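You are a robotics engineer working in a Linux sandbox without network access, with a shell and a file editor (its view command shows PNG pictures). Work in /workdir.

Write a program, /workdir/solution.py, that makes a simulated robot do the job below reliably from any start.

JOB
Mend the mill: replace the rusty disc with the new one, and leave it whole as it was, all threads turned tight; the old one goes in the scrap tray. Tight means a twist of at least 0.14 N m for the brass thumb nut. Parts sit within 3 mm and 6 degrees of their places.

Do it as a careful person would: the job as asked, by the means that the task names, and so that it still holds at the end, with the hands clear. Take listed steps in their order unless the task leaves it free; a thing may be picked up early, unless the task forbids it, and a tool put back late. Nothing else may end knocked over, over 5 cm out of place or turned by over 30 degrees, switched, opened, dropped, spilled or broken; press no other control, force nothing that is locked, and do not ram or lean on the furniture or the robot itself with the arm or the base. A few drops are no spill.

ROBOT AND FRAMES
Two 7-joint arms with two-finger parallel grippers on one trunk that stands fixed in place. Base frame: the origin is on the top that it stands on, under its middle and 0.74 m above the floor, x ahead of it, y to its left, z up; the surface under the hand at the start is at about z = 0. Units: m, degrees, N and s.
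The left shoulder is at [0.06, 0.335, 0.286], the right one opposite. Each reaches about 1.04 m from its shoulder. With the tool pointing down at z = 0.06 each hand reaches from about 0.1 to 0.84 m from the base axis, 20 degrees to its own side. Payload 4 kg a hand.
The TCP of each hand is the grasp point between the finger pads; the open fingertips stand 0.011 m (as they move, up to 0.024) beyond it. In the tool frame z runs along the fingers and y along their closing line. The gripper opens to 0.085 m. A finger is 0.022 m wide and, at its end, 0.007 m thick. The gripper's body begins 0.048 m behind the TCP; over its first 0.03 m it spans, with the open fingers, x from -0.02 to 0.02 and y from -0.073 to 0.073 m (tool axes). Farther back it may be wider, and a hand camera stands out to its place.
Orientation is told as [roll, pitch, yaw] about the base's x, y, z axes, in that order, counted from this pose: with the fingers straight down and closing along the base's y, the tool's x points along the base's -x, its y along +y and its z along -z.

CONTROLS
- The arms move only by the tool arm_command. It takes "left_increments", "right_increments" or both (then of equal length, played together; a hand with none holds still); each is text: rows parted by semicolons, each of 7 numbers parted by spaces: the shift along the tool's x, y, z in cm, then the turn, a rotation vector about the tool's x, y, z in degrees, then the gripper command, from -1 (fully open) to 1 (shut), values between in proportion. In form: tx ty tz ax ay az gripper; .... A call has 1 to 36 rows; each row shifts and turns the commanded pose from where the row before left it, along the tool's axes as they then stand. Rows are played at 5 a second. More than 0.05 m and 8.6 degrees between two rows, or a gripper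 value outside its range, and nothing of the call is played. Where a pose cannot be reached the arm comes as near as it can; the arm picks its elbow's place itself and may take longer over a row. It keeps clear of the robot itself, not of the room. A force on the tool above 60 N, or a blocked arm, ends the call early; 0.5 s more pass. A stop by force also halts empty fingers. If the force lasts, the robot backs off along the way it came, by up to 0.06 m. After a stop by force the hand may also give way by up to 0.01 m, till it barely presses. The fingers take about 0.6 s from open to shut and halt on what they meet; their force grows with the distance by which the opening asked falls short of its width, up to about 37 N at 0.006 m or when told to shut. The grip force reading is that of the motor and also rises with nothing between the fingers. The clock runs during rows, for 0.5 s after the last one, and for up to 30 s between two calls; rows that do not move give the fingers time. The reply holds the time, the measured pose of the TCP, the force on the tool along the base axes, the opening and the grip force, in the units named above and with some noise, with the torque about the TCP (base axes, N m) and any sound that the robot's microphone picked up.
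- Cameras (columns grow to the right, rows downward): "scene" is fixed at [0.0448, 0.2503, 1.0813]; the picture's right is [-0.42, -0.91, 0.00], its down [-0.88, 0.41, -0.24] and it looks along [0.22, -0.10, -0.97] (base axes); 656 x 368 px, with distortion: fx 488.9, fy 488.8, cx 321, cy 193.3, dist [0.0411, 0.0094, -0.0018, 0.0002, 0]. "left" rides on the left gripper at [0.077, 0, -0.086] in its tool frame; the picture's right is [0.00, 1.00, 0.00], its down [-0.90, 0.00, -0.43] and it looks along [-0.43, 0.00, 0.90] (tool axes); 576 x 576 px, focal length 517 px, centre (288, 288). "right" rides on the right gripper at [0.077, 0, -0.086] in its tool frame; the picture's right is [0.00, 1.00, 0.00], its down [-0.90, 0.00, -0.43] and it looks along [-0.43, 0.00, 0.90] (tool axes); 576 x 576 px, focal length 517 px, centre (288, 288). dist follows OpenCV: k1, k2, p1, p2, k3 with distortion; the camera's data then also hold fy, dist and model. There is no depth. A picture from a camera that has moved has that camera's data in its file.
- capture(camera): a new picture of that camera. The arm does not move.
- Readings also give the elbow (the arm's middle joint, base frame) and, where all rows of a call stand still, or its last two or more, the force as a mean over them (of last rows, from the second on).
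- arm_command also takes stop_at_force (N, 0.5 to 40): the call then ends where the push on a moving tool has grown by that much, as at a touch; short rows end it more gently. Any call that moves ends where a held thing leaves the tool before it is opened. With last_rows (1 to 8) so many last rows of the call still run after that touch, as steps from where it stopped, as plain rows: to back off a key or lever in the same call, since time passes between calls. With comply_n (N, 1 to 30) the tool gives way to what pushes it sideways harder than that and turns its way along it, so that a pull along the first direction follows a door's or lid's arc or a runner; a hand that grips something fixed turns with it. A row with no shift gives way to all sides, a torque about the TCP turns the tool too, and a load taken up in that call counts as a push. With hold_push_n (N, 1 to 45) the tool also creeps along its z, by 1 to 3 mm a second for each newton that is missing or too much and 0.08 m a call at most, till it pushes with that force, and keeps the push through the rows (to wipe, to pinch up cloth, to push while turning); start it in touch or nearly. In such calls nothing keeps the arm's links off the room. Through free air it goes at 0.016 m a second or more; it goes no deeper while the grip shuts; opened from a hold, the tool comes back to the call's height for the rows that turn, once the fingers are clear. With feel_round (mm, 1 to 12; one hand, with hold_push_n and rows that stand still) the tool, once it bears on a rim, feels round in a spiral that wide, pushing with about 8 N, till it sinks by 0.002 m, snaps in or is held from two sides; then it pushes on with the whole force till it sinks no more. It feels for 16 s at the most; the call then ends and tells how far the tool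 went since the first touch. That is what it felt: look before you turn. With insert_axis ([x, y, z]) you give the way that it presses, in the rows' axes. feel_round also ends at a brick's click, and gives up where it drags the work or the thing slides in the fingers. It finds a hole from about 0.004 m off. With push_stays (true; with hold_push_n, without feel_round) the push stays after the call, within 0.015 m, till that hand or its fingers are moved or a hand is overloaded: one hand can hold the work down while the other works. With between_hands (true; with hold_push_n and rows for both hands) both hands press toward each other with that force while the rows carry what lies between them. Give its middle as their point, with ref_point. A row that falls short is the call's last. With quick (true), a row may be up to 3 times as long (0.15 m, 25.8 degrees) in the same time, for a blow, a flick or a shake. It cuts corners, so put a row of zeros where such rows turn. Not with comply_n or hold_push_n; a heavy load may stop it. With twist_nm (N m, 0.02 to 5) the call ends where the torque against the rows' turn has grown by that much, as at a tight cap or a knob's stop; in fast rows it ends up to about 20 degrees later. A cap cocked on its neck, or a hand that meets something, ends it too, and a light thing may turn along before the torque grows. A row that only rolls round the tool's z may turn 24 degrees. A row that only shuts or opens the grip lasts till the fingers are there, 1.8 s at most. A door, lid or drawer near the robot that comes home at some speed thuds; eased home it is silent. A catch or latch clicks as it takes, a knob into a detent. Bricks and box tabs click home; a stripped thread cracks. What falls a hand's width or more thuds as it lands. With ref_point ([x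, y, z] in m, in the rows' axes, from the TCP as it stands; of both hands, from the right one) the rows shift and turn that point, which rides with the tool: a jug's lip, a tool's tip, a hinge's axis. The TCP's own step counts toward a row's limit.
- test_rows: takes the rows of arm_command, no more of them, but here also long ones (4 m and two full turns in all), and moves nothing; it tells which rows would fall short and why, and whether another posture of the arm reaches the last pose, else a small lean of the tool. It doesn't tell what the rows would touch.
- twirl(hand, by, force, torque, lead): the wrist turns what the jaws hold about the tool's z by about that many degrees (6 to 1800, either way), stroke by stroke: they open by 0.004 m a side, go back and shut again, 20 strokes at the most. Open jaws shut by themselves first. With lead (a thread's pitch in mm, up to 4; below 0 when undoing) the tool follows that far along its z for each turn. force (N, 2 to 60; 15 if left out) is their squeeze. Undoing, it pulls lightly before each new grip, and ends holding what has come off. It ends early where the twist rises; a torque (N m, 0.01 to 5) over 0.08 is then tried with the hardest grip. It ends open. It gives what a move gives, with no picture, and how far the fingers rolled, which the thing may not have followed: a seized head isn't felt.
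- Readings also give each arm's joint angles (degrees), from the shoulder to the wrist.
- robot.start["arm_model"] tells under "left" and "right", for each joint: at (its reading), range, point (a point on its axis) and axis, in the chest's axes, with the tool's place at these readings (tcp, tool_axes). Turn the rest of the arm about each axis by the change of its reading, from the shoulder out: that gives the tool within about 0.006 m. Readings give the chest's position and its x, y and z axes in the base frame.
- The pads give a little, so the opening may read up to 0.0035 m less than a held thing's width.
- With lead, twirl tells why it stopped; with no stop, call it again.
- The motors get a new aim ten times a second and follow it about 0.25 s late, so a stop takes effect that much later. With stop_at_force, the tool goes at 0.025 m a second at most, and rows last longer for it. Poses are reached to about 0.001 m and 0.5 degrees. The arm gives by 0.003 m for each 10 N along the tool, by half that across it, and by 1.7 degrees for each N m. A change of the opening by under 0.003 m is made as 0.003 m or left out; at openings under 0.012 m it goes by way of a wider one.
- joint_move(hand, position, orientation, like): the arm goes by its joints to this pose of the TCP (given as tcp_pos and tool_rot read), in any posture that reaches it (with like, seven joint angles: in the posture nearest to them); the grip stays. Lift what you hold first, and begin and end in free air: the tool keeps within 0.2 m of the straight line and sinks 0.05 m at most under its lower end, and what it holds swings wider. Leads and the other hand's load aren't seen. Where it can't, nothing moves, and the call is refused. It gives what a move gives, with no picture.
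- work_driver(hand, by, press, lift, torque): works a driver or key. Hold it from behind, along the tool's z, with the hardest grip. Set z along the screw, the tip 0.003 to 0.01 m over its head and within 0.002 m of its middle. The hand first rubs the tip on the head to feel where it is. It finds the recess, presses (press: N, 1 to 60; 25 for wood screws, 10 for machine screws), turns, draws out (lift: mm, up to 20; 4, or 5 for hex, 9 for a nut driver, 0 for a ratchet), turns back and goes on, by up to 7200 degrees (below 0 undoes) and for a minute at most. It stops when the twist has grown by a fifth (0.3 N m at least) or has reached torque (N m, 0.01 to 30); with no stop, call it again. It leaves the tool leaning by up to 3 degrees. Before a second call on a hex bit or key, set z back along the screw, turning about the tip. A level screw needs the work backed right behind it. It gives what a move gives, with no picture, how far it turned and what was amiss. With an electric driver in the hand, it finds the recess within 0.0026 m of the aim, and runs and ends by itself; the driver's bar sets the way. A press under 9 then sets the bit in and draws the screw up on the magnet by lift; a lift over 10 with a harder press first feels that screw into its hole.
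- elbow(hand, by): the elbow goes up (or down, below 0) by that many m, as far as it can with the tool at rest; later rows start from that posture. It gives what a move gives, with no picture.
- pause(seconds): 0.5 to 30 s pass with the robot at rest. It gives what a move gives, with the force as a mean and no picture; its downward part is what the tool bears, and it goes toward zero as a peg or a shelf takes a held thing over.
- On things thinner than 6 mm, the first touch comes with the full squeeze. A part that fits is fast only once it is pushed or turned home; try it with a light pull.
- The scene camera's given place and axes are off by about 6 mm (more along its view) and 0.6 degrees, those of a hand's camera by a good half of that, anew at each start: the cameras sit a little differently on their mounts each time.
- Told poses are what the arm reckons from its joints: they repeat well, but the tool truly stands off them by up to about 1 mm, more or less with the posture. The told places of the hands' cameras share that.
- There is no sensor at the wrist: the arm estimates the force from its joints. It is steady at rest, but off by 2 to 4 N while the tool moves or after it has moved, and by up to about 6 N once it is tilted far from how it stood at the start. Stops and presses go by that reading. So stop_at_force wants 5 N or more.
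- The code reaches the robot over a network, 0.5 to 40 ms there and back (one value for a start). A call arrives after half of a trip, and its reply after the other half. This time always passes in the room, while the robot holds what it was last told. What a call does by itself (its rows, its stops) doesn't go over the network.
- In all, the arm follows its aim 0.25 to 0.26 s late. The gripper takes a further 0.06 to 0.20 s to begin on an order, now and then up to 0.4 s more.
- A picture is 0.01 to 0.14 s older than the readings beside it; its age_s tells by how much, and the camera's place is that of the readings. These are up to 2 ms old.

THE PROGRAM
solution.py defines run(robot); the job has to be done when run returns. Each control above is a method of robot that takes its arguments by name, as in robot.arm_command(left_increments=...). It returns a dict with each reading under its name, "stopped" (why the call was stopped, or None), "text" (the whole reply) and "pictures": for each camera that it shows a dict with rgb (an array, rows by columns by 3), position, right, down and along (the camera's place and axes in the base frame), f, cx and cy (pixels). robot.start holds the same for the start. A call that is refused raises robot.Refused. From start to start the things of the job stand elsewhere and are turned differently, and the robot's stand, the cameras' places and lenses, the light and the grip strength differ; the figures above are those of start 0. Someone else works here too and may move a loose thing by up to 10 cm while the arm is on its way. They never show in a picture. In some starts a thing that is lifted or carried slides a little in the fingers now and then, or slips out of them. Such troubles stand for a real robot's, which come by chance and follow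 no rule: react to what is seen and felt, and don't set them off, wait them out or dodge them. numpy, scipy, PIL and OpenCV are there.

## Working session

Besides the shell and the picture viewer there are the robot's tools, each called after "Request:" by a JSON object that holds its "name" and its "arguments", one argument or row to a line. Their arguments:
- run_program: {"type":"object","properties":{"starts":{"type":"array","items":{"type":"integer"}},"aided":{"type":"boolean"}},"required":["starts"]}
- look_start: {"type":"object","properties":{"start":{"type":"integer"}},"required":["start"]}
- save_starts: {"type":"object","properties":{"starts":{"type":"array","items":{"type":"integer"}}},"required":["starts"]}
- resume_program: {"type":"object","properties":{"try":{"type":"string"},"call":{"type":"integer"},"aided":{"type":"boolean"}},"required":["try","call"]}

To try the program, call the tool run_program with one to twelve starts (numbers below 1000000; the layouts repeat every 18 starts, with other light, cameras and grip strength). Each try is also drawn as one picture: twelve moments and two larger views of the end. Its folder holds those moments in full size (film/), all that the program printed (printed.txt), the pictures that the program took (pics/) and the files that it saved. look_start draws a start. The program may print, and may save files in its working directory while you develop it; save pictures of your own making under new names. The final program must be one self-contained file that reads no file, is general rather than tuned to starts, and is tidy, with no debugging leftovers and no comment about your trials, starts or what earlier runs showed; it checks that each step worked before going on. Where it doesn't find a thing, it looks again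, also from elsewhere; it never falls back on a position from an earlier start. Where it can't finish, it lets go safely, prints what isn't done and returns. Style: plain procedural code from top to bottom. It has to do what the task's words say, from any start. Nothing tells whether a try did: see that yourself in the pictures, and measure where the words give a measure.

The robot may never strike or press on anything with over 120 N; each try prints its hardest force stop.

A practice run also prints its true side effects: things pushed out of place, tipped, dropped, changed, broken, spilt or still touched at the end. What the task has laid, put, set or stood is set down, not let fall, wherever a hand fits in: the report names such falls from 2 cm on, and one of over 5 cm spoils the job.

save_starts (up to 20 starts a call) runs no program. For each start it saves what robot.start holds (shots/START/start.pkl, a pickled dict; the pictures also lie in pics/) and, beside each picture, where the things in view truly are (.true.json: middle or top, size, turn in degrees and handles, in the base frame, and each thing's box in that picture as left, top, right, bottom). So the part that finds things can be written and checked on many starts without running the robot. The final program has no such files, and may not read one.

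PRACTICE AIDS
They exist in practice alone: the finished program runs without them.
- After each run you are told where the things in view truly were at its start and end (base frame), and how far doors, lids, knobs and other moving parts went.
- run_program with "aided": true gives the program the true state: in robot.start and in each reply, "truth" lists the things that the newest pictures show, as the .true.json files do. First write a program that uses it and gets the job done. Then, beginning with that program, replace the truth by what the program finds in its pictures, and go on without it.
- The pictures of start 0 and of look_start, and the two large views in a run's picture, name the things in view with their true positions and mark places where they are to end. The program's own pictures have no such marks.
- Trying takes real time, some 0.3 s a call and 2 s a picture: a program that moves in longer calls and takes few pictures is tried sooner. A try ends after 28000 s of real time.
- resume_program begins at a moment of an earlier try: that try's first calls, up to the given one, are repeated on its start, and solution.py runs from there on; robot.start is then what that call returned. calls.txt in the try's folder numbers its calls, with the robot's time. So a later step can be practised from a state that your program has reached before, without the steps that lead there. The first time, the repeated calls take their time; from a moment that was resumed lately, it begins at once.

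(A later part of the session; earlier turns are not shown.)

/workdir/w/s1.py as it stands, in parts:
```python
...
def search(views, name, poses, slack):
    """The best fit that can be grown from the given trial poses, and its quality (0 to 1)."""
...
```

```bash
cd /workdir; cat > w/show.py <<'EOF'
import sys,re
f=sys.argv[1]; a=float(sys.argv[2]) if len(sys.argv)>2 else 0; b=float(sys.argv[3]) if len(sys.argv)>3 else 1e9
mode=sys.argv[4] if len(sys.argv)>4 else 'a'
t=0
for l in open(f'/workdir/runs/{f}/printed.txt'):
    m=re.match(r'\s*([\d.]+) ',l)
    if m: t=float(m.group(1))
    if not a<=t<=b: continue
    if 'picture' in l or ' handle ' in l: continue
    if mode=='s' and re.search(r'\[\d+\] (arm_c|elbow)',l) and not re.search(r"\['",l): continue
    if mode=='s' and ('> locate' in l or 'elbow' in l or '> examine' in l or '< examine' in l or 'glimpse' in l): continue
    l=re.sub(r' +',' ',l).replace(', ',' ').replace("{'stop_at_force': ",'{f').replace('out of reach approached as far as the arm can','OOR').replace('arm_c ','')
    print(l.rstrip()[:230])
EOF
python3 w/show.py 018_start0 49 345
```

```text
 49.4 [22] l 15 [265.0 230.5 209.9] [-0.2 -0.2 152.8] F [-1.0 1.9 1.5] w 0.0851 q [19 -3 -6 129 0 53 1] e [39 343 706]
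 49.4 > bring [nut table]
 49.4 > locate [mill]
 49.4 > locate [nut]
 49.4 > pick_up [nut table]
 49.4 > unscrew []
 49.4 > reach_for [left nut (-0.0 0.0 29.0 y-53.3 t180.0)]
 53.7 [24] l 16 [264.9 230.6 215.4] [-0.1 -0.1 30.9] F [-1.2 0.9 -0.4] w 0.0851 q [25 -4 0 129 0 54 123] e [34 347 705]
 55.3 [25] l 1 [264.9 230.6 215.4] [-0.1 -0.1 30.9] F [-1.1 0.9 -0.4] w 0.042 q [25 -4 0 129 0 54 123] e [34 347 705]
 56.2 [26] l 2 {f10} [264.9 230.6 215.4] [-0.1 -0.1 30.9] F [-1.2 0.9 -0.4] w 0.042 q [25 -4 0 129 0 54 123] e [34 347 705]
 56.2 - track [view mill 0.45] = True (264.8 230.4 0.0 y-95.8 t0.0) q 1.00 TRUE c(274 275 59) y-95.0 t0 z[0.0 0.118]
 56.2 - track [view nut 0.25] = True (264.7 230.4 106.9 y-95.8 t0.0) q 0.72 TRUE c(265 231 116) y-95.0 t0 z[0.107 0.125]
 60.5 [28] l 18 {f10} [264.5 230.7 135.5] [-0.1 -0.1 30.9] F [-1.1 2.7 2.0] w 0.042 q [25 6 0 138 0 34 123] e [106 314 704]
 60.5 - track [view nut 0.25] = True (264.6 230.5 106.9 y-95.8 t0.0) q 0.59 s0.66 TRUE c(265 231 116) y-95.0 t0 z[0.107 0.125]
 61.9 [30] l 2 {f10} [264.6 230.6 135.6] [-0.1 -0.1 30.9] F [-1.1 2.6 2.1] w 0.042 q [25 6 0 138 0 34 123] e [106 314 704]
 61.9 - track [view mill 0.45] = True (265.0 230.6 0.0 y-95.8 t0.0) q 1.00 TRUE c(274 275 59) y-95.0 t0 z[0.0 0.118]
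 61.9 - track [view nut 0.25] = True (265.5 230.9 106.0 y-95.8 t0.0) q 0.53 s0.72 TRUE c(265 231 116) y-95.0 t0 z[0.107 0.125]
 63.3 [32] l 2 [264.6 230.6 134.6] [-0.1 -0.1 30.9] F [-1.5 3.0 1.1] w 0.042 q [25 6 0 138 0 34 123] e [107 314 704]
 64.5 [33] l 1 [264.9 230.1 134.7] [-0.2 -0.1 30.9] F [-1.3 0.9 0.1] w 0.0297 q [25 6 0 138 0 34 123] e [107 314 704]
 71.8 [34] l 34 [265.2 230.1 135.0] [0.1 -0.1 -84.8] F [0.2 0.7 -0.4] w 0.0287 q [55 6 33 139 -6 34 -112] e [96 290 702]
 72.7 [35] l 2 [265.2 230.1 135.0] [0.1 -0.1 -84.8] F [0.1 0.6 -0.4] w 0.0287 q [55 6 33 139 -6 34 -112] e [96 290 702]
 73.7 [36] l 1 [264.7 231.1 135.3] [-0.1 -0.1 -85.1] F [-0.7 2.9 -1.4] w 0.0423 q [55 6 33 139 -6 34 -111] e [96 290 702]
 80.4 [37] l 31 [265.3 230.7 135.4] [-0.2 0.0 31.0] F [-1.9 1.8 -0.5] w 0.0423 q [25 6 0 138 0 34 124] e [105 313 704]
 80.4 - track [view mill 0.45] = True (264.6 230.8 0.0 y-95.8 t0.0) q 1.00 TRUE c(274 275 59) y-95.0 t0 z[0.0 0.118]
 80.4 - track [view nut 0.25] = True (264.6 230.9 107.5 y-95.8 t0.0) q 0.58 s0.59 TRUE c(265 231 116) y141.0 t0 z[0.107 0.125]
 81.8 [39] l 2 [265.4 230.4 136.6] [-0.2 0.0 31.1] F [-2.4 2.0 -1.2] w 0.0423 q [25 6 0 138 0 34 123] e [105 315 704]
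 83.0 [40] l 1 [265.2 230.3 136.7] [-0.3 0.0 31.1] F [-1.0 -0.9 0.4] w 0.0297 q [25 6 0 138 0 34 123] e [105 315 704]
 89.5 [41] l 30 [265.0 230.6 137.4] [0.1 0.2 -85.1] F [-0.9 0.6 -0.4] w 0.029 q [53 6 31 139 -5 35 -113] e [95 293 703]
 90.4 [42] l 2 [265.0 230.6 137.4] [0.1 0.2 -85.2] F [-1.2 0.6 -0.6] w 0.029 q [53 6 31 139 -5 35 -113] e [95 293 703]
 91.4 [43] l 1 [265.0 230.6 137.3] [0.1 0.2 -85.2] F [-1.3 0.7 -0.9] w 0.0423 q [53 6 31 139 -5 35 -113] e [95 293 703]
 98.1 [44] l 31 [264.5 230.7 137.3] [-0.2 0.0 30.9] F [0.7 1.4 1.0] w 0.0423 q [26 6 0 138 0 34 124] e [102 314 703]
 98.1 - track [view mill 0.45] = True (264.4 230.4 0.0 y-95.8 t0.0) q 1.00 TRUE c(274 275 59) y-96.0 t0 z[0.0 0.118]
 98.1 - track [view nut 0.25] = True (264.9 230.7 107.7 y-95.8 t0.0) q 0.54 s0.68 TRUE c(265 231 117) y22.0 t0 z[0.108 0.126]
 99.5 [46] l 2 [264.5 230.6 137.2] [-0.2 0.0 31.0] F [0.5 1.6 1.5] w 0.0423 q [26 6 0 138 0 34 124] e [102 314 703]
 100.5 [47] l 1 [264.8 230.4 136.7] [-0.3 0.0 31.0] F [-2.2 -0.5 1.9] w 0.0297 q [26 6 0 138 0 34 124] e [104 313 703]
 107.0 [48] l 30 [265.1 230.4 137.4] [0.2 0.1 -85.2] F [-1.9 2.3 -0.2] w 0.029 q [54 6 31 139 -5 35 -113] e [93 292 704]
 107.9 [49] l 2 [265.1 230.4 137.4] [0.2 0.0 -85.3] F [-2.5 2.4 -0.6] w 0.029 q [54 6 31 139 -5 35 -113] e [94 293 703]
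 108.9 [50] l 1 [265.1 230.4 137.4] [0.2 0.0 -85.3] F [-2.5 2.4 -0.8] w 0.0416 q [54 6 31 139 -5 35 -113] e [94 293 703]
 115.6 [51] l 31 [264.6 229.9 137.3] [0.2 -0.1 30.9] F [-1.4 3.1 1.4] w 0.0416 q [27 6 1 138 0 35 123] e [104 312 704]
 115.6 - track [view mill 0.45] = True (264.4 230.5 0.0 y-95.8 t0.0) q 0.98 TRUE c(274 275 59) y-96.0 t0 z[0.0 0.118]
 115.6 - track [view nut 0.25] = True (264.8 230.9 108.5 y-95.8 t0.0) q 0.57 s0.72 TRUE c(265 231 118) y-96.0 t0 z[0.109 0.127]
 117.1 [53] l 2 [264.6 229.9 137.3] [0.2 -0.1 31.0] F [-1.4 3.1 1.5] w 0.0416 q [27 6 1 138 0 35 122] e [104 312 704]
 118.2 [54] l 1 [264.4 230.0 137.4] [0.2 -0.1 31.0] F [-1.0 2.4 1.6] w 0.0297 q [27 6 1 138 0 35 123] e [104 312 704]
 124.7 [55] l 30 [264.9 231.0 138.3] [0.3 0.2 -84.7] F [2.2 3.4 0.9] w 0.0297 q [54 6 32 139 -5 35 -114] e [93 293 704]
 125.7 [56] l 2 [264.9 231.0 138.3] [0.2 0.2 -84.7] F [1.8 3.6 1.5] w 0.0297 q [54 6 32 139 -5 35 -114] e [93 293 704]
 126.6 [57] l 1 [264.9 231.0 138.3] [0.2 0.2 -85.1] F [-1.1 0.5 0.5] w 0.0416 q [54 6 31 139 -5 35 -113] e [93 293 704]
 133.3 [58] l 31 [264.3 230.7 138.0] [0.1 0.1 30.8] F [-1.3 0.6 -1.4] w 0.0416 q [28 6 2 138 0 35 124] e [103 312 704]
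 133.3 - track [view mill 0.45] = True (264.5 230.5 0.0 y-95.8 t0.0) q 1.00 TRUE c(274 275 59) y-96.0 t0 z[0.0 0.118]
 133.3 - track [view nut 0.25] = True (264.9 230.7 109.6 y-95.8 t0.0) q 0.54 s0.72 TRUE c(265 231 119) y147.0 t0 z[0.11 0.128]
 134.7 [60] l 2 [264.3 230.7 138.0] [0.1 0.1 30.9] F [-1.3 0.6 -1.4] w 0.0416 q [28 6 2 138 0 35 124] e [103 312 704]
 135.9 [61] l 1 [264.6 230.2 138.1] [0.0 0.0 30.9] F [0.1 -0.8 0.1] w 0.0301 q [28 6 2 138 0 35 124] e [103 312 704]
 142.4 [62] l 30 [265.0 231.0 139.1] [0.0 0.2 -85.1] F [-1.4 -0.5 -0.1] w 0.0301 q [55 6 32 139 -5 35 -113] e [93 294 703]
 143.3 [63] l 2 [265.0 231.0 139.1] [0.0 0.2 -85.3] F [-1.6 -0.4 -0.2] w 0.0301 q [55 6 32 139 -5 35 -113] e [93 294 703]
 144.3 [64] l 1 [265.0 231.0 139.0] [0.0 0.2 -85.3] F [-1.4 -0.4 -0.4] w 0.042 q [55 6 32 139 -5 35 -113] e [93 294 703]
 151.0 [65] l 31 [264.3 230.4 139.1] [0.0 -0.3 30.6] F [-2.3 2.5 0.1] w 0.042 q [29 5 4 138 0 35 123] e [100 312 703]
 151.0 - track [view mill 0.45] = True (264.4 230.6 0.0 y-95.8 t0.0) q 0.93 TRUE c(274 275 59) y-96.0 t0 z[0.0 0.118]
 151.0 - track [view nut 0.25] = True (265.0 231.0 110.3 y-95.8 t0.0) q 0.61 s0.75 TRUE c(265 231 120) y31.0 t0 z[0.111 0.129]
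 152.4 [67] l 2 [264.3 230.4 139.1] [0.0 -0.3 30.7] F [-2.3 2.4 0.1] w 0.042 q [29 5 4 138 0 35 123] e [100 312 703]
 153.4 [68] l 1 [264.5 230.2 139.1] [-0.1 -0.3 30.7] F [-1.9 1.6 0.2] w 0.0301 q [29 5 4 138 0 35 123] e [100 312 703]
 159.9 [69] l 30 [264.9 230.7 139.8] [0.1 0.0 -85.2] F [-1.8 0.7 0.7] w 0.0301 q [55 5 32 139 -5 35 -113] e [91 296 704]
 160.8 [70] l 2 [264.9 230.7 139.8] [0.1 0.0 -85.2] F [-2.2 0.7 0.7] w 0.0301 q [55 5 32 139 -5 35 -113] e [91 296 704]
 162.0 [71] l 1 [264.8 230.7 139.8] [0.1 0.0 -85.2] F [-2.3 0.9 0.5] w 0.042 q [55 5 32 139 -5 35 -113] e [92 295 704]
 168.7 [72] l 31 [264.4 230.6 139.7] [0.0 0.1 30.8] F [-3.4 1.5 0.4] w 0.042 q [29 5 4 138 0 35 124] e [99 313 704]
 168.7 - track [view mill 0.45] = True (264.3 230.4 0.0 y-95.8 t0.0) q 0.97 TRUE c(274 275 59) y-96.0 t0 z[0.0 0.118]
 168.7 - track [view nut 0.25] = True (265.0 230.9 111.0 y-95.8 t0.0) q 0.59 s0.79 TRUE c(265 231 121) y-85.0 t0 z[0.112 0.13]
 170.1 [74] l 2 [264.4 230.6 139.6] [0.0 0.1 30.9] F [-3.4 1.6 0.2] w 0.042 q [29 5 4 138 0 35 124] e [99 313 704]
 171.3 [75] l 1 [264.7 230.1 139.8] [-0.1 0.0 30.9] F [-2.3 -0.7 0.9] w 0.0301 q [29 5 4 138 0 35 124] e [99 313 704]
 177.8 [76] l 30 [264.7 230.6 140.9] [0.0 0.2 -85.1] F [-1.1 -1.1 1.1] w 0.0301 q [55 5 32 138 -5 36 -113] e [90 295 704]
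 178.7 [77] l 2 [264.7 230.6 140.9] [0.0 0.2 -85.1] F [-1.5 -1.2 1.1] w 0.0301 q [55 5 32 138 -5 36 -113] e [90 295 704]
 179.7 [78] l 1 [264.7 230.7 140.8] [0.0 0.2 -85.1] F [-1.8 -1.1 0.8] w 0.042 q [55 5 32 138 -5 36 -113] e [90 295 704]
 186.4 [79] l 31 [264.0 230.1 140.6] [-0.1 -0.3 30.9] F [-1.7 1.5 -0.2] w 0.042 q [26 5 0 138 0 35 122] e [100 317 705]
 186.4 - track [view mill 0.45] = True (264.6 230.6 0.0 y-95.8 t0.0) q 0.98 TRUE c(274 275 59) y-96.0 t0 z[0.0 0.118]
 186.4 - track [view nut 0.25] = True (265.2 231.1 111.9 y-95.8 t0.0) q 0.59 s0.74 TRUE c(265 230 122) y159.0 t0 z[0.113 0.131]
 187.9 [81] l 2 [264.6 231.0 140.4] [0.0 -0.3 30.9] F [-2.6 1.0 -0.1] w 0.042 q [31 5 6 138 0 35 124] e [98 313 705]
 188.8 [82] l 1 [265.0 230.5 140.6] [-0.1 -0.3 30.9] F [-1.0 -1.2 0.6] w 0.0297 q [31 5 6 138 0 35 124] e [98 313 705]
 195.7 [83] l 32 [264.7 230.2 141.3] [-0.1 0.0 -85.2] F [-3.3 0.0 1.2] w 0.0297 q [54 5 31 138 -5 36 -113] e [90 297 704]
 197.0 [84] l 11 {f6} [264.8 230.2 141.3] [-0.2 0.0 -85.2] F [-1.4 1.6 0.7] w 0.0297 q [54 5 31 138 -5 36 -113] e [92 296 704] ['stopped in row 4 (left hand): the force on the tool changed by as much as was asked; the commanded po
 197.9 [85] l 2 [264.7 230.6 141.6] [-0.2 -0.1 -85.3] F [-1.1 -1.2 -2.3] w 0.0297 q [54 5 31 138 -5 36 -113] e [90 297 704]
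 199.3 [86] l 1 [264.7 230.3 141.3] [-0.2 0.0 -85.3] F [-1.6 1.4 0.1] w 0.0416 q [54 5 31 138 -5 36 -113] e [92 297 704]
 206.0 [87] l 31 [264.3 231.4 141.7] [-0.2 -0.1 30.9] F [-1.8 -0.7 1.0] w 0.0416 q [25 5 0 138 0 36 123] e [97 317 704]
 206.0 - track [view mill 0.45] = True (264.5 230.8 0.0 y-95.8 t0.0) q 0.95 TRUE c(274 275 59) y-96.0 t0 z[0.0 0.118]
 206.0 - track [view nut 0.25] = True (265.3 231.2 112.6 y-95.8 t0.0) q 0.58 s0.84 TRUE c(265 231 122) y44.0 t0 z[0.113 0.131]
 207.5 [89] l 2 [264.3 231.4 141.7] [-0.2 -0.1 31.0] F [-1.8 -0.7 1.0] w 0.0416 q [26 5 0 138 0 36 123] e [97 317 704]
 208.4 [90] l 1 [264.9 230.4 141.9] [-0.3 -0.2 31.0] F [-1.1 -2.4 1.2] w 0.029 q [26 5 0 138 0 35 123] e [97 317 704]
 215.3 [91] l 32 [264.6 231.0 142.8] [0.2 -0.1 -85.0] F [-2.9 -0.2 0.1] w 0.029 q [49 5 25 138 -3 36 -115] e [90 303 705]
 217.9 [92] l 10 {f6} [264.8 231.1 151.4] [0.2 -0.1 -85.1] F [-0.9 2.1 -0.6] w 0.029 q [49 3 25 137 -2 38 -117] e [83 311 706]
 217.9 - measure_load [view nut] = None (265.1 230.6 122.1 y148.1 t1.2) held(-0.4 0.1 29.3 y-53.2 t179.0) q 0.73 TRUE c(265 232 132) y-71.0 t1 z[0.123 0.141]
 217.9 - track [view mill] = True (264.4 230.9 0.0 y-95.8 t0.0) q 0.88 TRUE c(274 275 59) y-96.0 t0 z[0.0 0.118]
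 217.9 < unscrew = left 5.3s
 217.9 < pick_up = table 5.3s
 217.9 > set_down [table]
 220.5 [94] l 10 {f10} [264.1 230.8 193.6] [0.2 -0.1 -85.1] F [-2.3 2.1 -1.7] w 0.029 q [50 -2 23 132 1 49 -122] e [53 347 706]
 221.4 [95] l 2 [263.9 231.0 194.0] [0.2 -0.1 -85.1] F [-2.4 2.4 -1.2] w 0.029 q [50 -2 23 132 1 49 -122] e [52 348 705]
 221.4 - measure_load [view nut] = None (264.2 230.9 165.1 y148.1 t1.0) held(-0.1 0.2 28.9 y-53.2 t179.3) q 0.86 TRUE c(264 231 175) y-71.0 t1 z[0.165 0.184]
 226.7 [97] l 23 [180.4 40.1 192.9] [-0.8 0.3 97.0] F [-2.0 1.2 -0.4] w 0.029 q [72 9 5 120 0 50 16] e [84 268 701]
 226.7 - measure_load [view nut] = None (180.2 40.8 164.4 y-29.8 t1.5) held(-0.8 0.5 28.5 y-53.2 t178.3) q 0.67 s0.60 TRUE c(181 40 174) y111.0 t1 z[0.164 0.183]
 234.7 [99] l 34 {f10} [180.9 40.5 33.5] [-0.4 1.9 97.1] F [-1.3 2.0 -0.2] w 0.029 q [68 31 1 133 -3 13 19] e [147 130 646]
 236.2 [100] l 5 {f6} [181.0 40.8 28.2] [-0.4 1.8 97.0] F [0.0 -0.2 -0.4] w 0.029 q [67 32 1 133 -3 12 19] e [148 125 642] ['stopped in row 5 (left hand): the force on the tool changed by as much as was asked; the commanded pose n
 237.1 [101] l 1 [181.0 40.7 28.2] [-0.4 1.8 97.0] F [0.2 -0.4 -0.8] w 0.0423 q [67 32 1 133 -3 12 19] e [149 123 642]
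 241.2 [102] l 18 {f10} [180.3 42.7 108.1] [-0.4 1.8 97.0] F [-0.4 0.7 0.1] w 0.0423 q [68 18 2 129 -1 30 17] e [114 206 684]
 241.2 - track [view nut] = True (180.6 39.9 0.0 y-30.0 t0.0) q 0.79 TRUE c(182 40 9) y111.0 t0 z[0.0 0.018]
 241.2 > locate [nut]
 241.2 > bring [crank rest]
 241.2 > locate [mill]
 241.2 > locate [rest]
 241.2 > examine [rest]
 242.5 [104] l 1 [180.2 42.8 108.0] [-0.4 1.8 97.0] F [-0.5 0.7 0.1] w 0.0851 q [68 18 2 129 -1 30 17] e [114 206 684]
 246.2 [105] l 16 {f10} [180.4 43.4 181.7] [-0.4 1.9 97.0] F [-0.9 0.3 1.0] w 0.0851 q [68 9 1 122 0 46 16] e [89 270 701]
 250.8 [106] l 20 [319.0 492.3 180.9] [0.0 0.3 101.0] F [-3.2 -0.7 1.8] w 0.0851 q [13 13 54 123 -14 50 129] e [159 315 694]
 254.4 [108] l 15 [319.1 491.4 160.1] [0.0 0.1 -148.7] F [-0.5 0.1 1.6] w 0.0851 q [27 29 83 126 -36 56 45] e [255 240 647]
 258.0 [110] l 15 [319.2 491.9 160.1] [0.2 0.2 -38.7] F [-1.3 0.9 1.3] w 0.0851 q [26 55 106 125 -52 81 -39] e [378 186 522]
 258.0 - find [[view view view] rest [0.319 0.492 0. ] 0.15] = [(319.4 495.1 0.0 y89.6 t0.0) 0.779] TRUE c(320 495 30) y-90.0 t0 z[0.0 0.06]
 258.0 < examine = True
 258.0 > locate [crank]
 258.0 > pick_up [crank rest]
 258.0 > plan_move [crank rest]
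 258.0 < plan_move = [left (-0.0 0.0 54.7 y180.0 t180.0) rest]
 258.0 > reach_for [left crank (-0.0 0.0 54.7 y180.0 t180.0)]
 261.3 [113] l 6 {f10} [319.5 491.7 181.3] [0.2 0.1 -38.8] F [-1.3 1.8 1.0] w 0.0851 q [27 53 108 123 -49 83 -41] e [368 183 532]
 264.2 [114] l 12 [264.4 227.1 190.0] [0.0 1.9 -96.1] F [-1.3 0.8 -0.2] w 0.0851 q [89 60 127 133 -42 90 -28] e [79 -38 489]
 265.4 [115] l 1 [263.9 227.3 189.9] [0.0 1.8 -96.0] F [-1.3 1.3 0.1] w 0.0416 q [89 60 127 133 -42 90 -28] e [79 -37 490]
 266.3 [116] l 2 {f10} [263.9 227.4 189.9] [0.0 1.8 -96.0] F [-1.3 1.3 0.0] w 0.0416 q [89 60 127 133 -42 90 -28] e [79 -37 490]
 266.3 - track [view mill 0.45] = True (264.1 231.2 0.0 y-95.8 t0.0) q 0.88 TRUE c(274 275 59) y-96.0 t0 z[0.0 0.118]
 266.3 - track [view crank 0.25] = True (264.0 232.3 55.1 y-96.1 t1.7) q 0.79 TRUE c(263 218 98) y-96.0 t3 z[0.052 0.144]
 270.6 [118] l 18 {f10} [263.6 230.5 109.9] [0.0 1.9 -96.0] F [-1.8 2.9 0.1] w 0.0416 q [84 66 115 142 -55 84 -21] e [114 -55 447]
 270.6 - track [view crank 0.25] = True (264.1 231.9 54.9 y-95.8 t1.9) q 0.80 TRUE c(263 218 98) y-96.0 t3 z[0.052 0.144]
 271.6 [120] l 2 {f10} [263.6 230.4 110.0] [0.0 1.8 -96.0] F [-1.9 2.9 0.2] w 0.0416 q [84 66 115 142 -55 84 -21] e [114 -55 448]
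 272.8 [121] l 1 [263.6 229.4 110.2] [0.0 1.8 -95.5] F [-0.1 1.9 -0.3] w 0.0248 q [84 66 115 142 -55 84 -22] e [112 -56 447]
 272.8 < pick_up = rest
 272.8 > set_down [rest]
 276.7 [122] l 17 {f10} [263.6 230.0 185.8] [0.0 1.8 -95.6] F [0.3 1.2 -0.6] w 0.0248 q [88 60 127 134 -43 90 -28] e [83 -38 489]
 277.6 [123] l 2 [263.6 230.1 185.7] [0.0 1.9 -95.5] F [0.2 1.3 -0.4] w 0.0248 q [88 60 127 134 -43 90 -28] e [83 -38 489]
 277.6 - measure_load [view crank] = None (263.5 232.7 130.4 y-95.9 t2.3) held(0.7 -0.4 55.3 y-179.6 t179.6) q 0.84 TRUE c(262 218 174) y-96.0 t3 z[0.127 0.22]
 280.6 [125] l 12 [318.7 494.9 185.7] [0.3 -0.2 -149.9] F [-1.8 -0.5 0.1] w 0.0248 q [29 24 83 122 -29 58 39] e [223 250 666]
 280.6 - measure_load [view crank] = None (318.5 495.2 130.1 y-150.6 t0.4) held(0.1 -0.7 55.6 y-179.3 t179.2) q 0.66 s0.86 TRUE c(308 489 174) y-150.0 t1 z[0.13 0.218]
 280.6 - track [view rest 0.45] = True (319.9 494.8 0.0 y89.6 t0.0) q 1.00 TRUE c(320 495 30) y-90.0 t0 z[0.0 0.06]
 285.1 [127] l 15 {f10} [320.2 494.8 120.8] [0.6 -0.7 -149.8] F [1.7 1.3 -0.3] w 0.0248 q [17 31 70 128 -40 49 49] e [276 271 642]
 289.5 [128] l 19 {f6} [320.5 494.3 69.7] [0.6 -0.7 -149.8] F [-0.5 0.1 2.2] w 0.0248 q [9 37 60 131 -52 42 59] e [316 294 616] ['stopped in row 19 (left hand): the force on the tool changed by as much as was asked; the commanded 
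 290.4 [129] l 1 [320.6 494.3 69.7] [0.6 -0.7 -149.8] F [-0.2 0.3 1.9] w 0.0423 q [9 37 60 131 -52 42 59] e [316 294 616]
 294.5 [130] l 18 {f10} [320.6 495.6 149.6] [0.6 -0.7 -149.8] F [-2.4 0.2 -0.2] w 0.0423 q [22 28 75 125 -35 53 44] e [254 263 654]
 294.5 - track [view crank] = True (320.8 495.3 15.1 y-150.0 t1.3) q 0.87 TRUE c(309 488 58) y-150.0 t2 z[0.012 0.103]
 294.5 > locate [crank]
 294.5 > bring [old disc tray]
 294.5 > locate [mill]
 294.5 > locate [tray]
 294.5 > examine [tray]
 294.5 > examine_mill [right]
 294.5 > park [left [0.264 0.231 0. ]]
 295.8 [132] l 3 {f10} [320.8 495.6 158.9] [0.6 -0.7 -149.8] F [0.2 2.1 1.0] w 0.0423 q [23 27 77 124 -33 54 43] e [245 259 656]
 296.7 [133] l 2 [320.6 495.7 158.7] [0.1 0.0 -148.6] F [-1.5 1.5 0.5] w 0.0423 q [24 27 78 125 -33 53 42] e [244 257 656]
 299.5 [134] l 11 [271.4 547.9 380.5] [-0.2 -0.2 -134.9] F [-0.7 0.1 1.1] w 0.0423 q [43 16 113 95 -15 91 25] e [163 253 686]
 304.6 [135] r 24 [258.0 183.2 339.5] [4.4 -2.0 -6.5] F [1.4 -0.3 0.3] w 0.0851 q [66 30 -5 60 3 84 102] e [149 -139 649] ['right hand OOR: row 23 (row 23: the arm would meet the other arm; s']
 304.6 > recover [old disc the right hand was held up on its way]
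Trying again: the right hand was held up on its way.
 305.7 [136] r 1 [258.1 183.0 339.8] [4.4 -2.0 -6.6] F [1.4 -1.0 0.3] w 0.0423 q [66 30 -5 60 3 84 102] e [149 -139 649]
 311.0 [137] r 14 {f10} [255.6 178.1 399.7] [4.5 -2.0 -6.4] F [1.4 -0.7 0.4] w 0.0423 q [47 38 -57 48 35 101 85] e [240 -147 619]
 311.0 > locate [mill]
 311.0 > examine [mill]
 311.0 > examine_mill [right]
 312.1 [138] r 1 [255.6 178.1 399.7] [4.5 -2.0 -6.4] F [1.3 -0.6 0.3] w 0.0851 q [47 38 -57 48 35 101 85] e [240 -147 619]
 314.0 [139] elbow r 1 {'by': 0.2} [255.7 178.4 400.2] [4.6 -2.0 -6.4] F [2.2 0.3 0.0] w 0.0851 q [57 32 -28 48 16 96 95] e [186 -147 644] ['right hand OOR: row 1']
 315.3 [140] elbow r 1 {'by': 0.2} [255.6 178.4 400.0] [4.5 -2.0 -6.4] F [2.8 -0.5 0.3] w 0.0851 q [63 30 -12 49 7 95 100] e [159 -142 648] ['right hand OOR: row 1']
 319.2 [141] r 4 [255.5 186.4 379.5] [4.6 -1.8 -4.0] F [1.0 -0.8 0.2] w 0.0851 q [43 52 -94 50 64 111 74] e [308 -111 547] ['right hand OOR: row 2 (row 2: the arm would meet the other arm; sho']
 319.2 > recover [old disc the right hand was held up on its way]
Trying again: the right hand was held up on its way.
 320.4 [142] r 1 [255.5 186.4 379.8] [4.6 -1.8 -4.1] F [2.1 -0.1 -0.2] w 0.0416 q [43 52 -94 50 64 111 75] e [307 -110 547]
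 323.5 [143] r 13 {f10} [252.5 181.4 439.5] [4.7 -1.8 -4.0] F [2.6 0.5 0.3] w 0.042 q [50 43 -73 36 50 113 86] e [249 -119 597]
 323.5 > locate [mill]
 323.5 > examine [mill]
 323.5 > examine_mill [right]
 325.2 [144] r 1 [252.5 181.4 439.3] [4.7 -1.8 -4.0] F [2.5 0.4 0.4] w 0.0847 q [50 43 -73 36 50 113 86] e [249 -119 597]
 327.4 [145] elbow r 1 {'by': 0.2} [252.9 181.3 439.5] [4.7 -1.8 -4.0] F [0.7 -0.7 -0.9] w 0.0847 q [58 34 -31 37 19 106 98] e [188 -130 634] ['right hand OOR: row 1']
 328.7 [146] elbow r 1 {'by': 0.2} [252.8 181.3 439.4] [4.7 -1.8 -4.0] F [2.0 0.4 0.6] w 0.0847 q [64 32 -13 37 8 104 103] e [163 -128 640] ['right hand OOR: row 1']
 329.6 [147] r 6 [252.9 185.2 422.3] [4.7 -1.8 -3.5] F [0.5 -0.6 0.7] w 0.0847 q [64 32 -13 41 8 101 103] e [163 -130 641] ['right hand OOR: row 2 (row 2: the arm would meet the other arm; sho']
 329.6 > recover [old disc the right hand was held up on its way]
Trying again: the right hand was held up on its way.
 330.8 [148] r 1 [253.0 185.3 422.0] [4.7 -1.8 -3.5] F [0.2 -0.5 0.6] w 0.0423 q [64 32 -13 42 8 101 103] e [163 -130 641]
 333.7 [149] r 13 {f10} [251.3 180.8 473.6] [4.7 -1.8 -3.5] F [2.7 -0.2 -0.1] w 0.0423 q [66 36 -13 24 9 114 104] e [165 -106 627] ['right hand OOR: row 12 (row 12: the arm would meet the other arm; s']
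 333.7 > locate [mill]
 333.7 > examine [mill]
 333.7 > examine_mill [right]
 334.8 [150] r 1 [251.3 180.8 473.5] [4.7 -1.8 -3.5] F [2.5 -0.3 0.0] w 0.0851 q [66 36 -13 24 9 114 104] e [165 -106 627]
 335.8 [151] r 7 [252.4 187.9 432.8] [4.7 -1.8 -2.2] F [1.5 -0.1 0.7] w 0.0851 q [64 33 -14 38 9 104 104] e [165 -124 636] ['right hand OOR: row 2 (row 2: the arm would meet the other arm; sho']
 335.8 > recover [old disc the right hand was held up on its way]
Trying again: the right hand was held up on its way.
 336.9 [152] r 1 [252.4 187.9 432.7] [4.7 -1.8 -2.2] F [1.3 0.1 0.6] w 0.0416 q [64 33 -14 38 9 104 104] e [165 -124 636]
 339.2 [153] r 13 {f10} [250.7 184.5 473.6] [4.7 -1.8 -2.2] F [2.7 -0.3 0.3] w 0.0416 q [66 36 -13 23 10 115 105] e [166 -101 623] ['right hand OOR: row 9 (row 9: the arm would meet the other arm; sho']
 339.2 > locate [mill]
 339.2 > examine [mill]
 339.2 > examine_mill [right]
 340.8 [154] r 1 [250.7 184.6 473.4] [4.7 -1.8 -2.2] F [2.6 -0.2 0.3] w 0.0851 q [66 36 -13 23 10 115 105] e [166 -101 623]
 341.7 [155] r 8 [251.3 189.1 438.7] [4.6 -1.8 -1.6] F [2.0 0.0 -1.0] w 0.0851 q [64 34 -14 35 9 105 104] e [164 -119 634] ['right hand OOR: row 2 (row 2: the arm would meet the other arm; sho']
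 341.7 > recover [old disc the right hand was held up on its way]
Trying again: the right hand was held up on its way.
 342.8 [156] r 1 [251.3 189.0 438.8] [4.7 -1.8 -1.6] F [2.2 -0.3 -1.1] w 0.0416 q [64 34 -14 35 9 105 104] e [164 -119 634]
 345.0 [157] r 13 {f10} [250.8 186.6 472.3] [4.7 -1.8 -1.6] F [1.4 0.3 0.6] w 0.0416 q [66 37 -14 22 10 115 105] e [166 -99 621] ['right hand OOR: row 8 (row 8: the arm would meet the other arm; sho']
 345.0 > locate [mill]
 345.0 > examine [mill]
 345.0 > examine_mill [right]
```

```bash
cd /workdir; python3 w/show.py 018_start1 0 480 s | grep -v "track \[view nut 0.25\|track \[view mill 0.45" | head -120
```

```text
 0.0 > survey []
 0.0 - find [[view] mill [0.5 0.05] 0.6] = [(349.3 111.6 0.0 y0.0 t0.0) 0.669] TRUE c(317 185 59) y-71.0 t0 z[0.0 0.118] 2.2s
 0.0 - find [[view] new disc [0.5 0.05] 0.6] = [(73.7 -587.5 46.4 y145.7 t104.4) 0.784] TRUE c(400 -60 25) y152.0 t0 z[0.0 0.05] 3.9s
 0.0 - find [[view] tray [0.5 0.05] 0.6] = [None 0] TRUE c(360 -230 11) y-90.0 t0 z[0.0 0.022]
 0.0 - find [[view] rest [0.5 0.05] 0.6] = [(388.2 427.0 0.0 y89.0 t0.0) 0.848]
 0.0 > park [right [0.34 0.3 0. ]]
 23.5 - find [[view] tray [0.5 0.05] 0.6] = [None 0] TRUE c(360 -230 11) y-90.0 t0 z[0.0 0.022]
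 23.5 - find [[view] tray [0.5 0.05] 0.6] = [None 0] TRUE c(360 -230 11) y-90.0 t0 z[0.0 0.022]
 23.5 - find [[view] tray [0.5 0.05] 0.6] = [(355.4 -230.2 0.0 y0.3 t0.0) 0.7] TRUE c(360 -230 11) y-90.0 t0 z[0.0 0.022]
 46.6 - calibrate [[view view view view view view] arr(11200 4 4)] = True [ 0.57 0.41 -7.47] [0.17 0.35 0.21] 3.1s
 46.6 - find [[view view view view view view] mill [0.349 0.112 0. ] 0.15] = [(326.7 141.4 0.0 y0.0 t0.0) 0.984] TRUE c(317 185 59) y-71.0 t0 z[0.0 0.118] 1.7s
 55.4 > bring [nut table]
 55.4 > pick_up [nut table]
 55.4 > unscrew []
 55.4 > reach_for [left nut (0.0 0.0 29.0 y-87.0 t180.0)]
 201.3 [89] l 11 {f6} [328.0 141.9 142.3] [-0.2 -0.1 -93.9] F [-1.0 -3.4 -2.8] w 0.0293 q [64 18 37 123 -17 43 -101] e [126 206 682] ['stopped in row 5 (left hand): the force on the tool changed by as much as was asked; the comman
 222.1 - measure_load [view nut] = None (328.2 143.5 122.7 y172.8 t0.7) held(0.1 0.0 29.9 y-86.7 t179.4) q 0.88 TRUE c(329 144 132) y-49.0 t1 z[0.123 0.142]
 222.1 - track [view mill] = True (328.1 142.6 0.0 y-71.2 t0.0) q 0.96 TRUE c(318 186 59) y-70.0 t0 z[0.0 0.118]
 222.1 < unscrew = left 4.6s
 222.1 < pick_up = table 4.6s
 222.1 > set_down [table]
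 225.4 - measure_load [view nut] = None (327.8 143.6 161.9 y172.8 t0.9) held(0.1 -0.1 30.2 y-86.7 t179.4) q 0.92 TRUE c(329 144 172) y-49.0 t0 z[0.162 0.181]
 229.8 - measure_load [view nut] = None (220.2 -38.6 161.7 y30.1 t0.5) held(-0.3 -0.1 30.1 y-86.7 t179.8) q 0.98 TRUE c(221 -40 171) y169.0 t1 z[0.162 0.181]
 238.5 [105] l 5 {f6} [220.3 -39.4 29.5] [-0.2 0.0 123.5] F [-0.4 -0.8 0.7] w 0.0288 q [68 37 2 114 -3 27 -6] e [160 92 618] ['stopped in row 5 (left hand): the force on the tool changed by as much as was asked; the commanded pose
 243.4 - track [view nut] = True (220.5 -39.5 0.0 y30.0 t0.0) q 0.91 TRUE c(221 -40 9) y169.0 t0 z[0.0 0.018]
 243.4 > bring [crank rest]
 261.1 - find [[view view view] rest [0.388 0.427 0. ] 0.15] = [(369.1 445.0 0.0 y89.8 t0.0) 0.879] TRUE c(370 445 30) y-90.0 t0 z[0.0 0.06]
 261.1 > pick_up [crank rest]
 261.1 > plan_move [crank rest]
 261.1 < plan_move = [left (-0.0 0.0 54.7 y150.0 t180.0) rest]
 261.1 > reach_for [left crank (-0.0 0.0 54.7 y150.0 t180.0)]
 271.4 - track [view crank 0.25] = True (327.5 143.5 54.9 y-69.7 t2.0) q 0.77 TRUE c(333 130 98) y-70.0 t3 z[0.051 0.144]
 275.5 - track [view crank 0.25] = True (327.2 143.6 54.8 y-69.9 t2.6) q 0.73 TRUE c(333 130 98) y-70.0 t3 z[0.051 0.144]
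 277.6 < pick_up = rest
 277.6 > set_down [rest]
 282.5 - measure_load [view crank] = None (326.7 143.7 129.6 y-69.8 t2.6) held(0.1 -0.0 55.3 y149.9 t179.7) q 0.86 TRUE c(333 130 173) y-69.0 t2 z[0.128 0.219]
 285.9 - measure_load [view crank] = None (369.8 445.9 130.4 y-135.0 t0.3) held(0.3 -0.0 54.6 y149.7 t179.5) q 0.81 TRUE c(361 437 174) y-135.0 t0 z[0.131 0.217]
 285.9 - track [view rest 0.45] = True (368.5 445.0 0.0 y89.7 t0.0) q 0.87 TRUE c(370 445 30) y-90.0 t0 z[0.0 0.06]
 294.9 [134] l 20 {f6} [368.2 444.6 69.0] [-0.1 -0.6 -165.8] F [0.1 -0.3 -0.2] w 0.0253 q [-9 27 14 126 -13 27 20] e [251 368 659] ['stopped in row 20 (left hand): the force on the tool changed by as much as was asked; the command
 300.2 - track [view crank] = True (370.4 445.4 15.0 y-134.7 t2.9) q 0.88 TRUE c(360 436 57) y-135.0 t4 z[0.01 0.105]
 300.2 > bring [old disc tray]
 300.2 > park [right [ 0.355 -0.23 0. ]]
 303.9 > recover [old disc the right hand was held up on its way]
Trying again: the right hand was held up on its way.
 320.7 - find [[view view view] mill [0.328 0.143 0. ] 0.15] = [(328.0 142.2 0.0 y0.0 t0.0) 0.996] TRUE c(318 186 59) y-70.0 t0 z[0.0 0.118]
 334.8 - find [[view view view] tray [ 0.355 -0.23 0. ] 0.15] = [(358.5 -229.5 0.0 y179.7 t0.0) 0.73] TRUE c(360 -230 11) y-90.0 t0 z[0.0 0.022]
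 348.3 - find [[view view view] old disc [0.328 0.142 0.05 ] 0.15] = [(326.9 143.3 55.6 y85.7 t177.1) 0.575] TRUE c(328 143 75) y-70.0 t0 z[0.05 0.1] 9.5s
 348.3 > pick_up [old disc tray]
 348.3 > plan_move [old disc tray]
 348.3 > recover [old disc the fingers cannot get at the old disc]
Trying again: the fingers cannot get at the old disc.
 371.7 - find [[view view view] mill [0.328 0.142 0. ] 0.15] = [(327.8 142.4 0.0 y0.0 t0.0) 0.994] TRUE c(318 186 59) y-70.0 t0 z[0.0 0.118]
 381.9 - find [[view view view] old disc [0.327 0.143 0.056] 0.15] = [(327.2 143.1 54.5 y-98.8 t176.3) 0.602] TRUE c(328 143 75) y-70.0 t0 z[0.05 0.1] 9.4s
 381.9 > pick_up [old disc tray]
 381.9 > plan_move [old disc tray]
 381.9 > recover [old disc the fingers cannot get at the old disc]
Trying again: the fingers cannot get at the old disc.
 405.2 - find [[view view view] mill [0.328 0.142 0. ] 0.15] = [(327.9 142.3 0.0 y0.0 t0.0) 0.994] TRUE c(318 186 59) y-70.0 t0 z[0.0 0.118]
 415.7 - find [[view view view] old disc [0.327 0.143 0.054] 0.15] = [(327.8 143.2 53.3 y-36.4 t178.3) 0.628] TRUE c(328 143 75) y-70.0 t0 z[0.05 0.1] 9.6s
 415.7 > pick_up [old disc tray]
 415.7 > plan_move [old disc tray]
 415.7 > recover [old disc the fingers cannot get at the old disc]
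Trying again: the fingers cannot get at the old disc.
 440.0 - find [[view view view] mill [0.328 0.142 0. ] 0.15] = [(327.9 142.2 0.0 y0.0 t0.0) 0.992] TRUE c(318 186 59) y-70.0 t0 z[0.0 0.118]
 450.5 - find [[view view view] old disc [0.328 0.143 0.053] 0.15] = [(328.6 143.5 46.9 y62.4 t169.9) 0.514] TRUE c(328 143 75) y-70.0 t0 z[0.05 0.1] 9.3s
 450.5 > pick_up [old disc tray]
 450.5 > plan_move [old disc tray]
 450.5 > recover [old disc the fingers cannot get at the old disc]
Trying again: the fingers cannot get at the old disc.
 473.6 - find [[view view view] mill [0.328 0.142 0. ] 0.15] = [(328.3 142.1 0.0 y0.0 t0.0) 0.994] TRUE c(318 186 59) y-70.0 t0 z[0.0 0.118]
```

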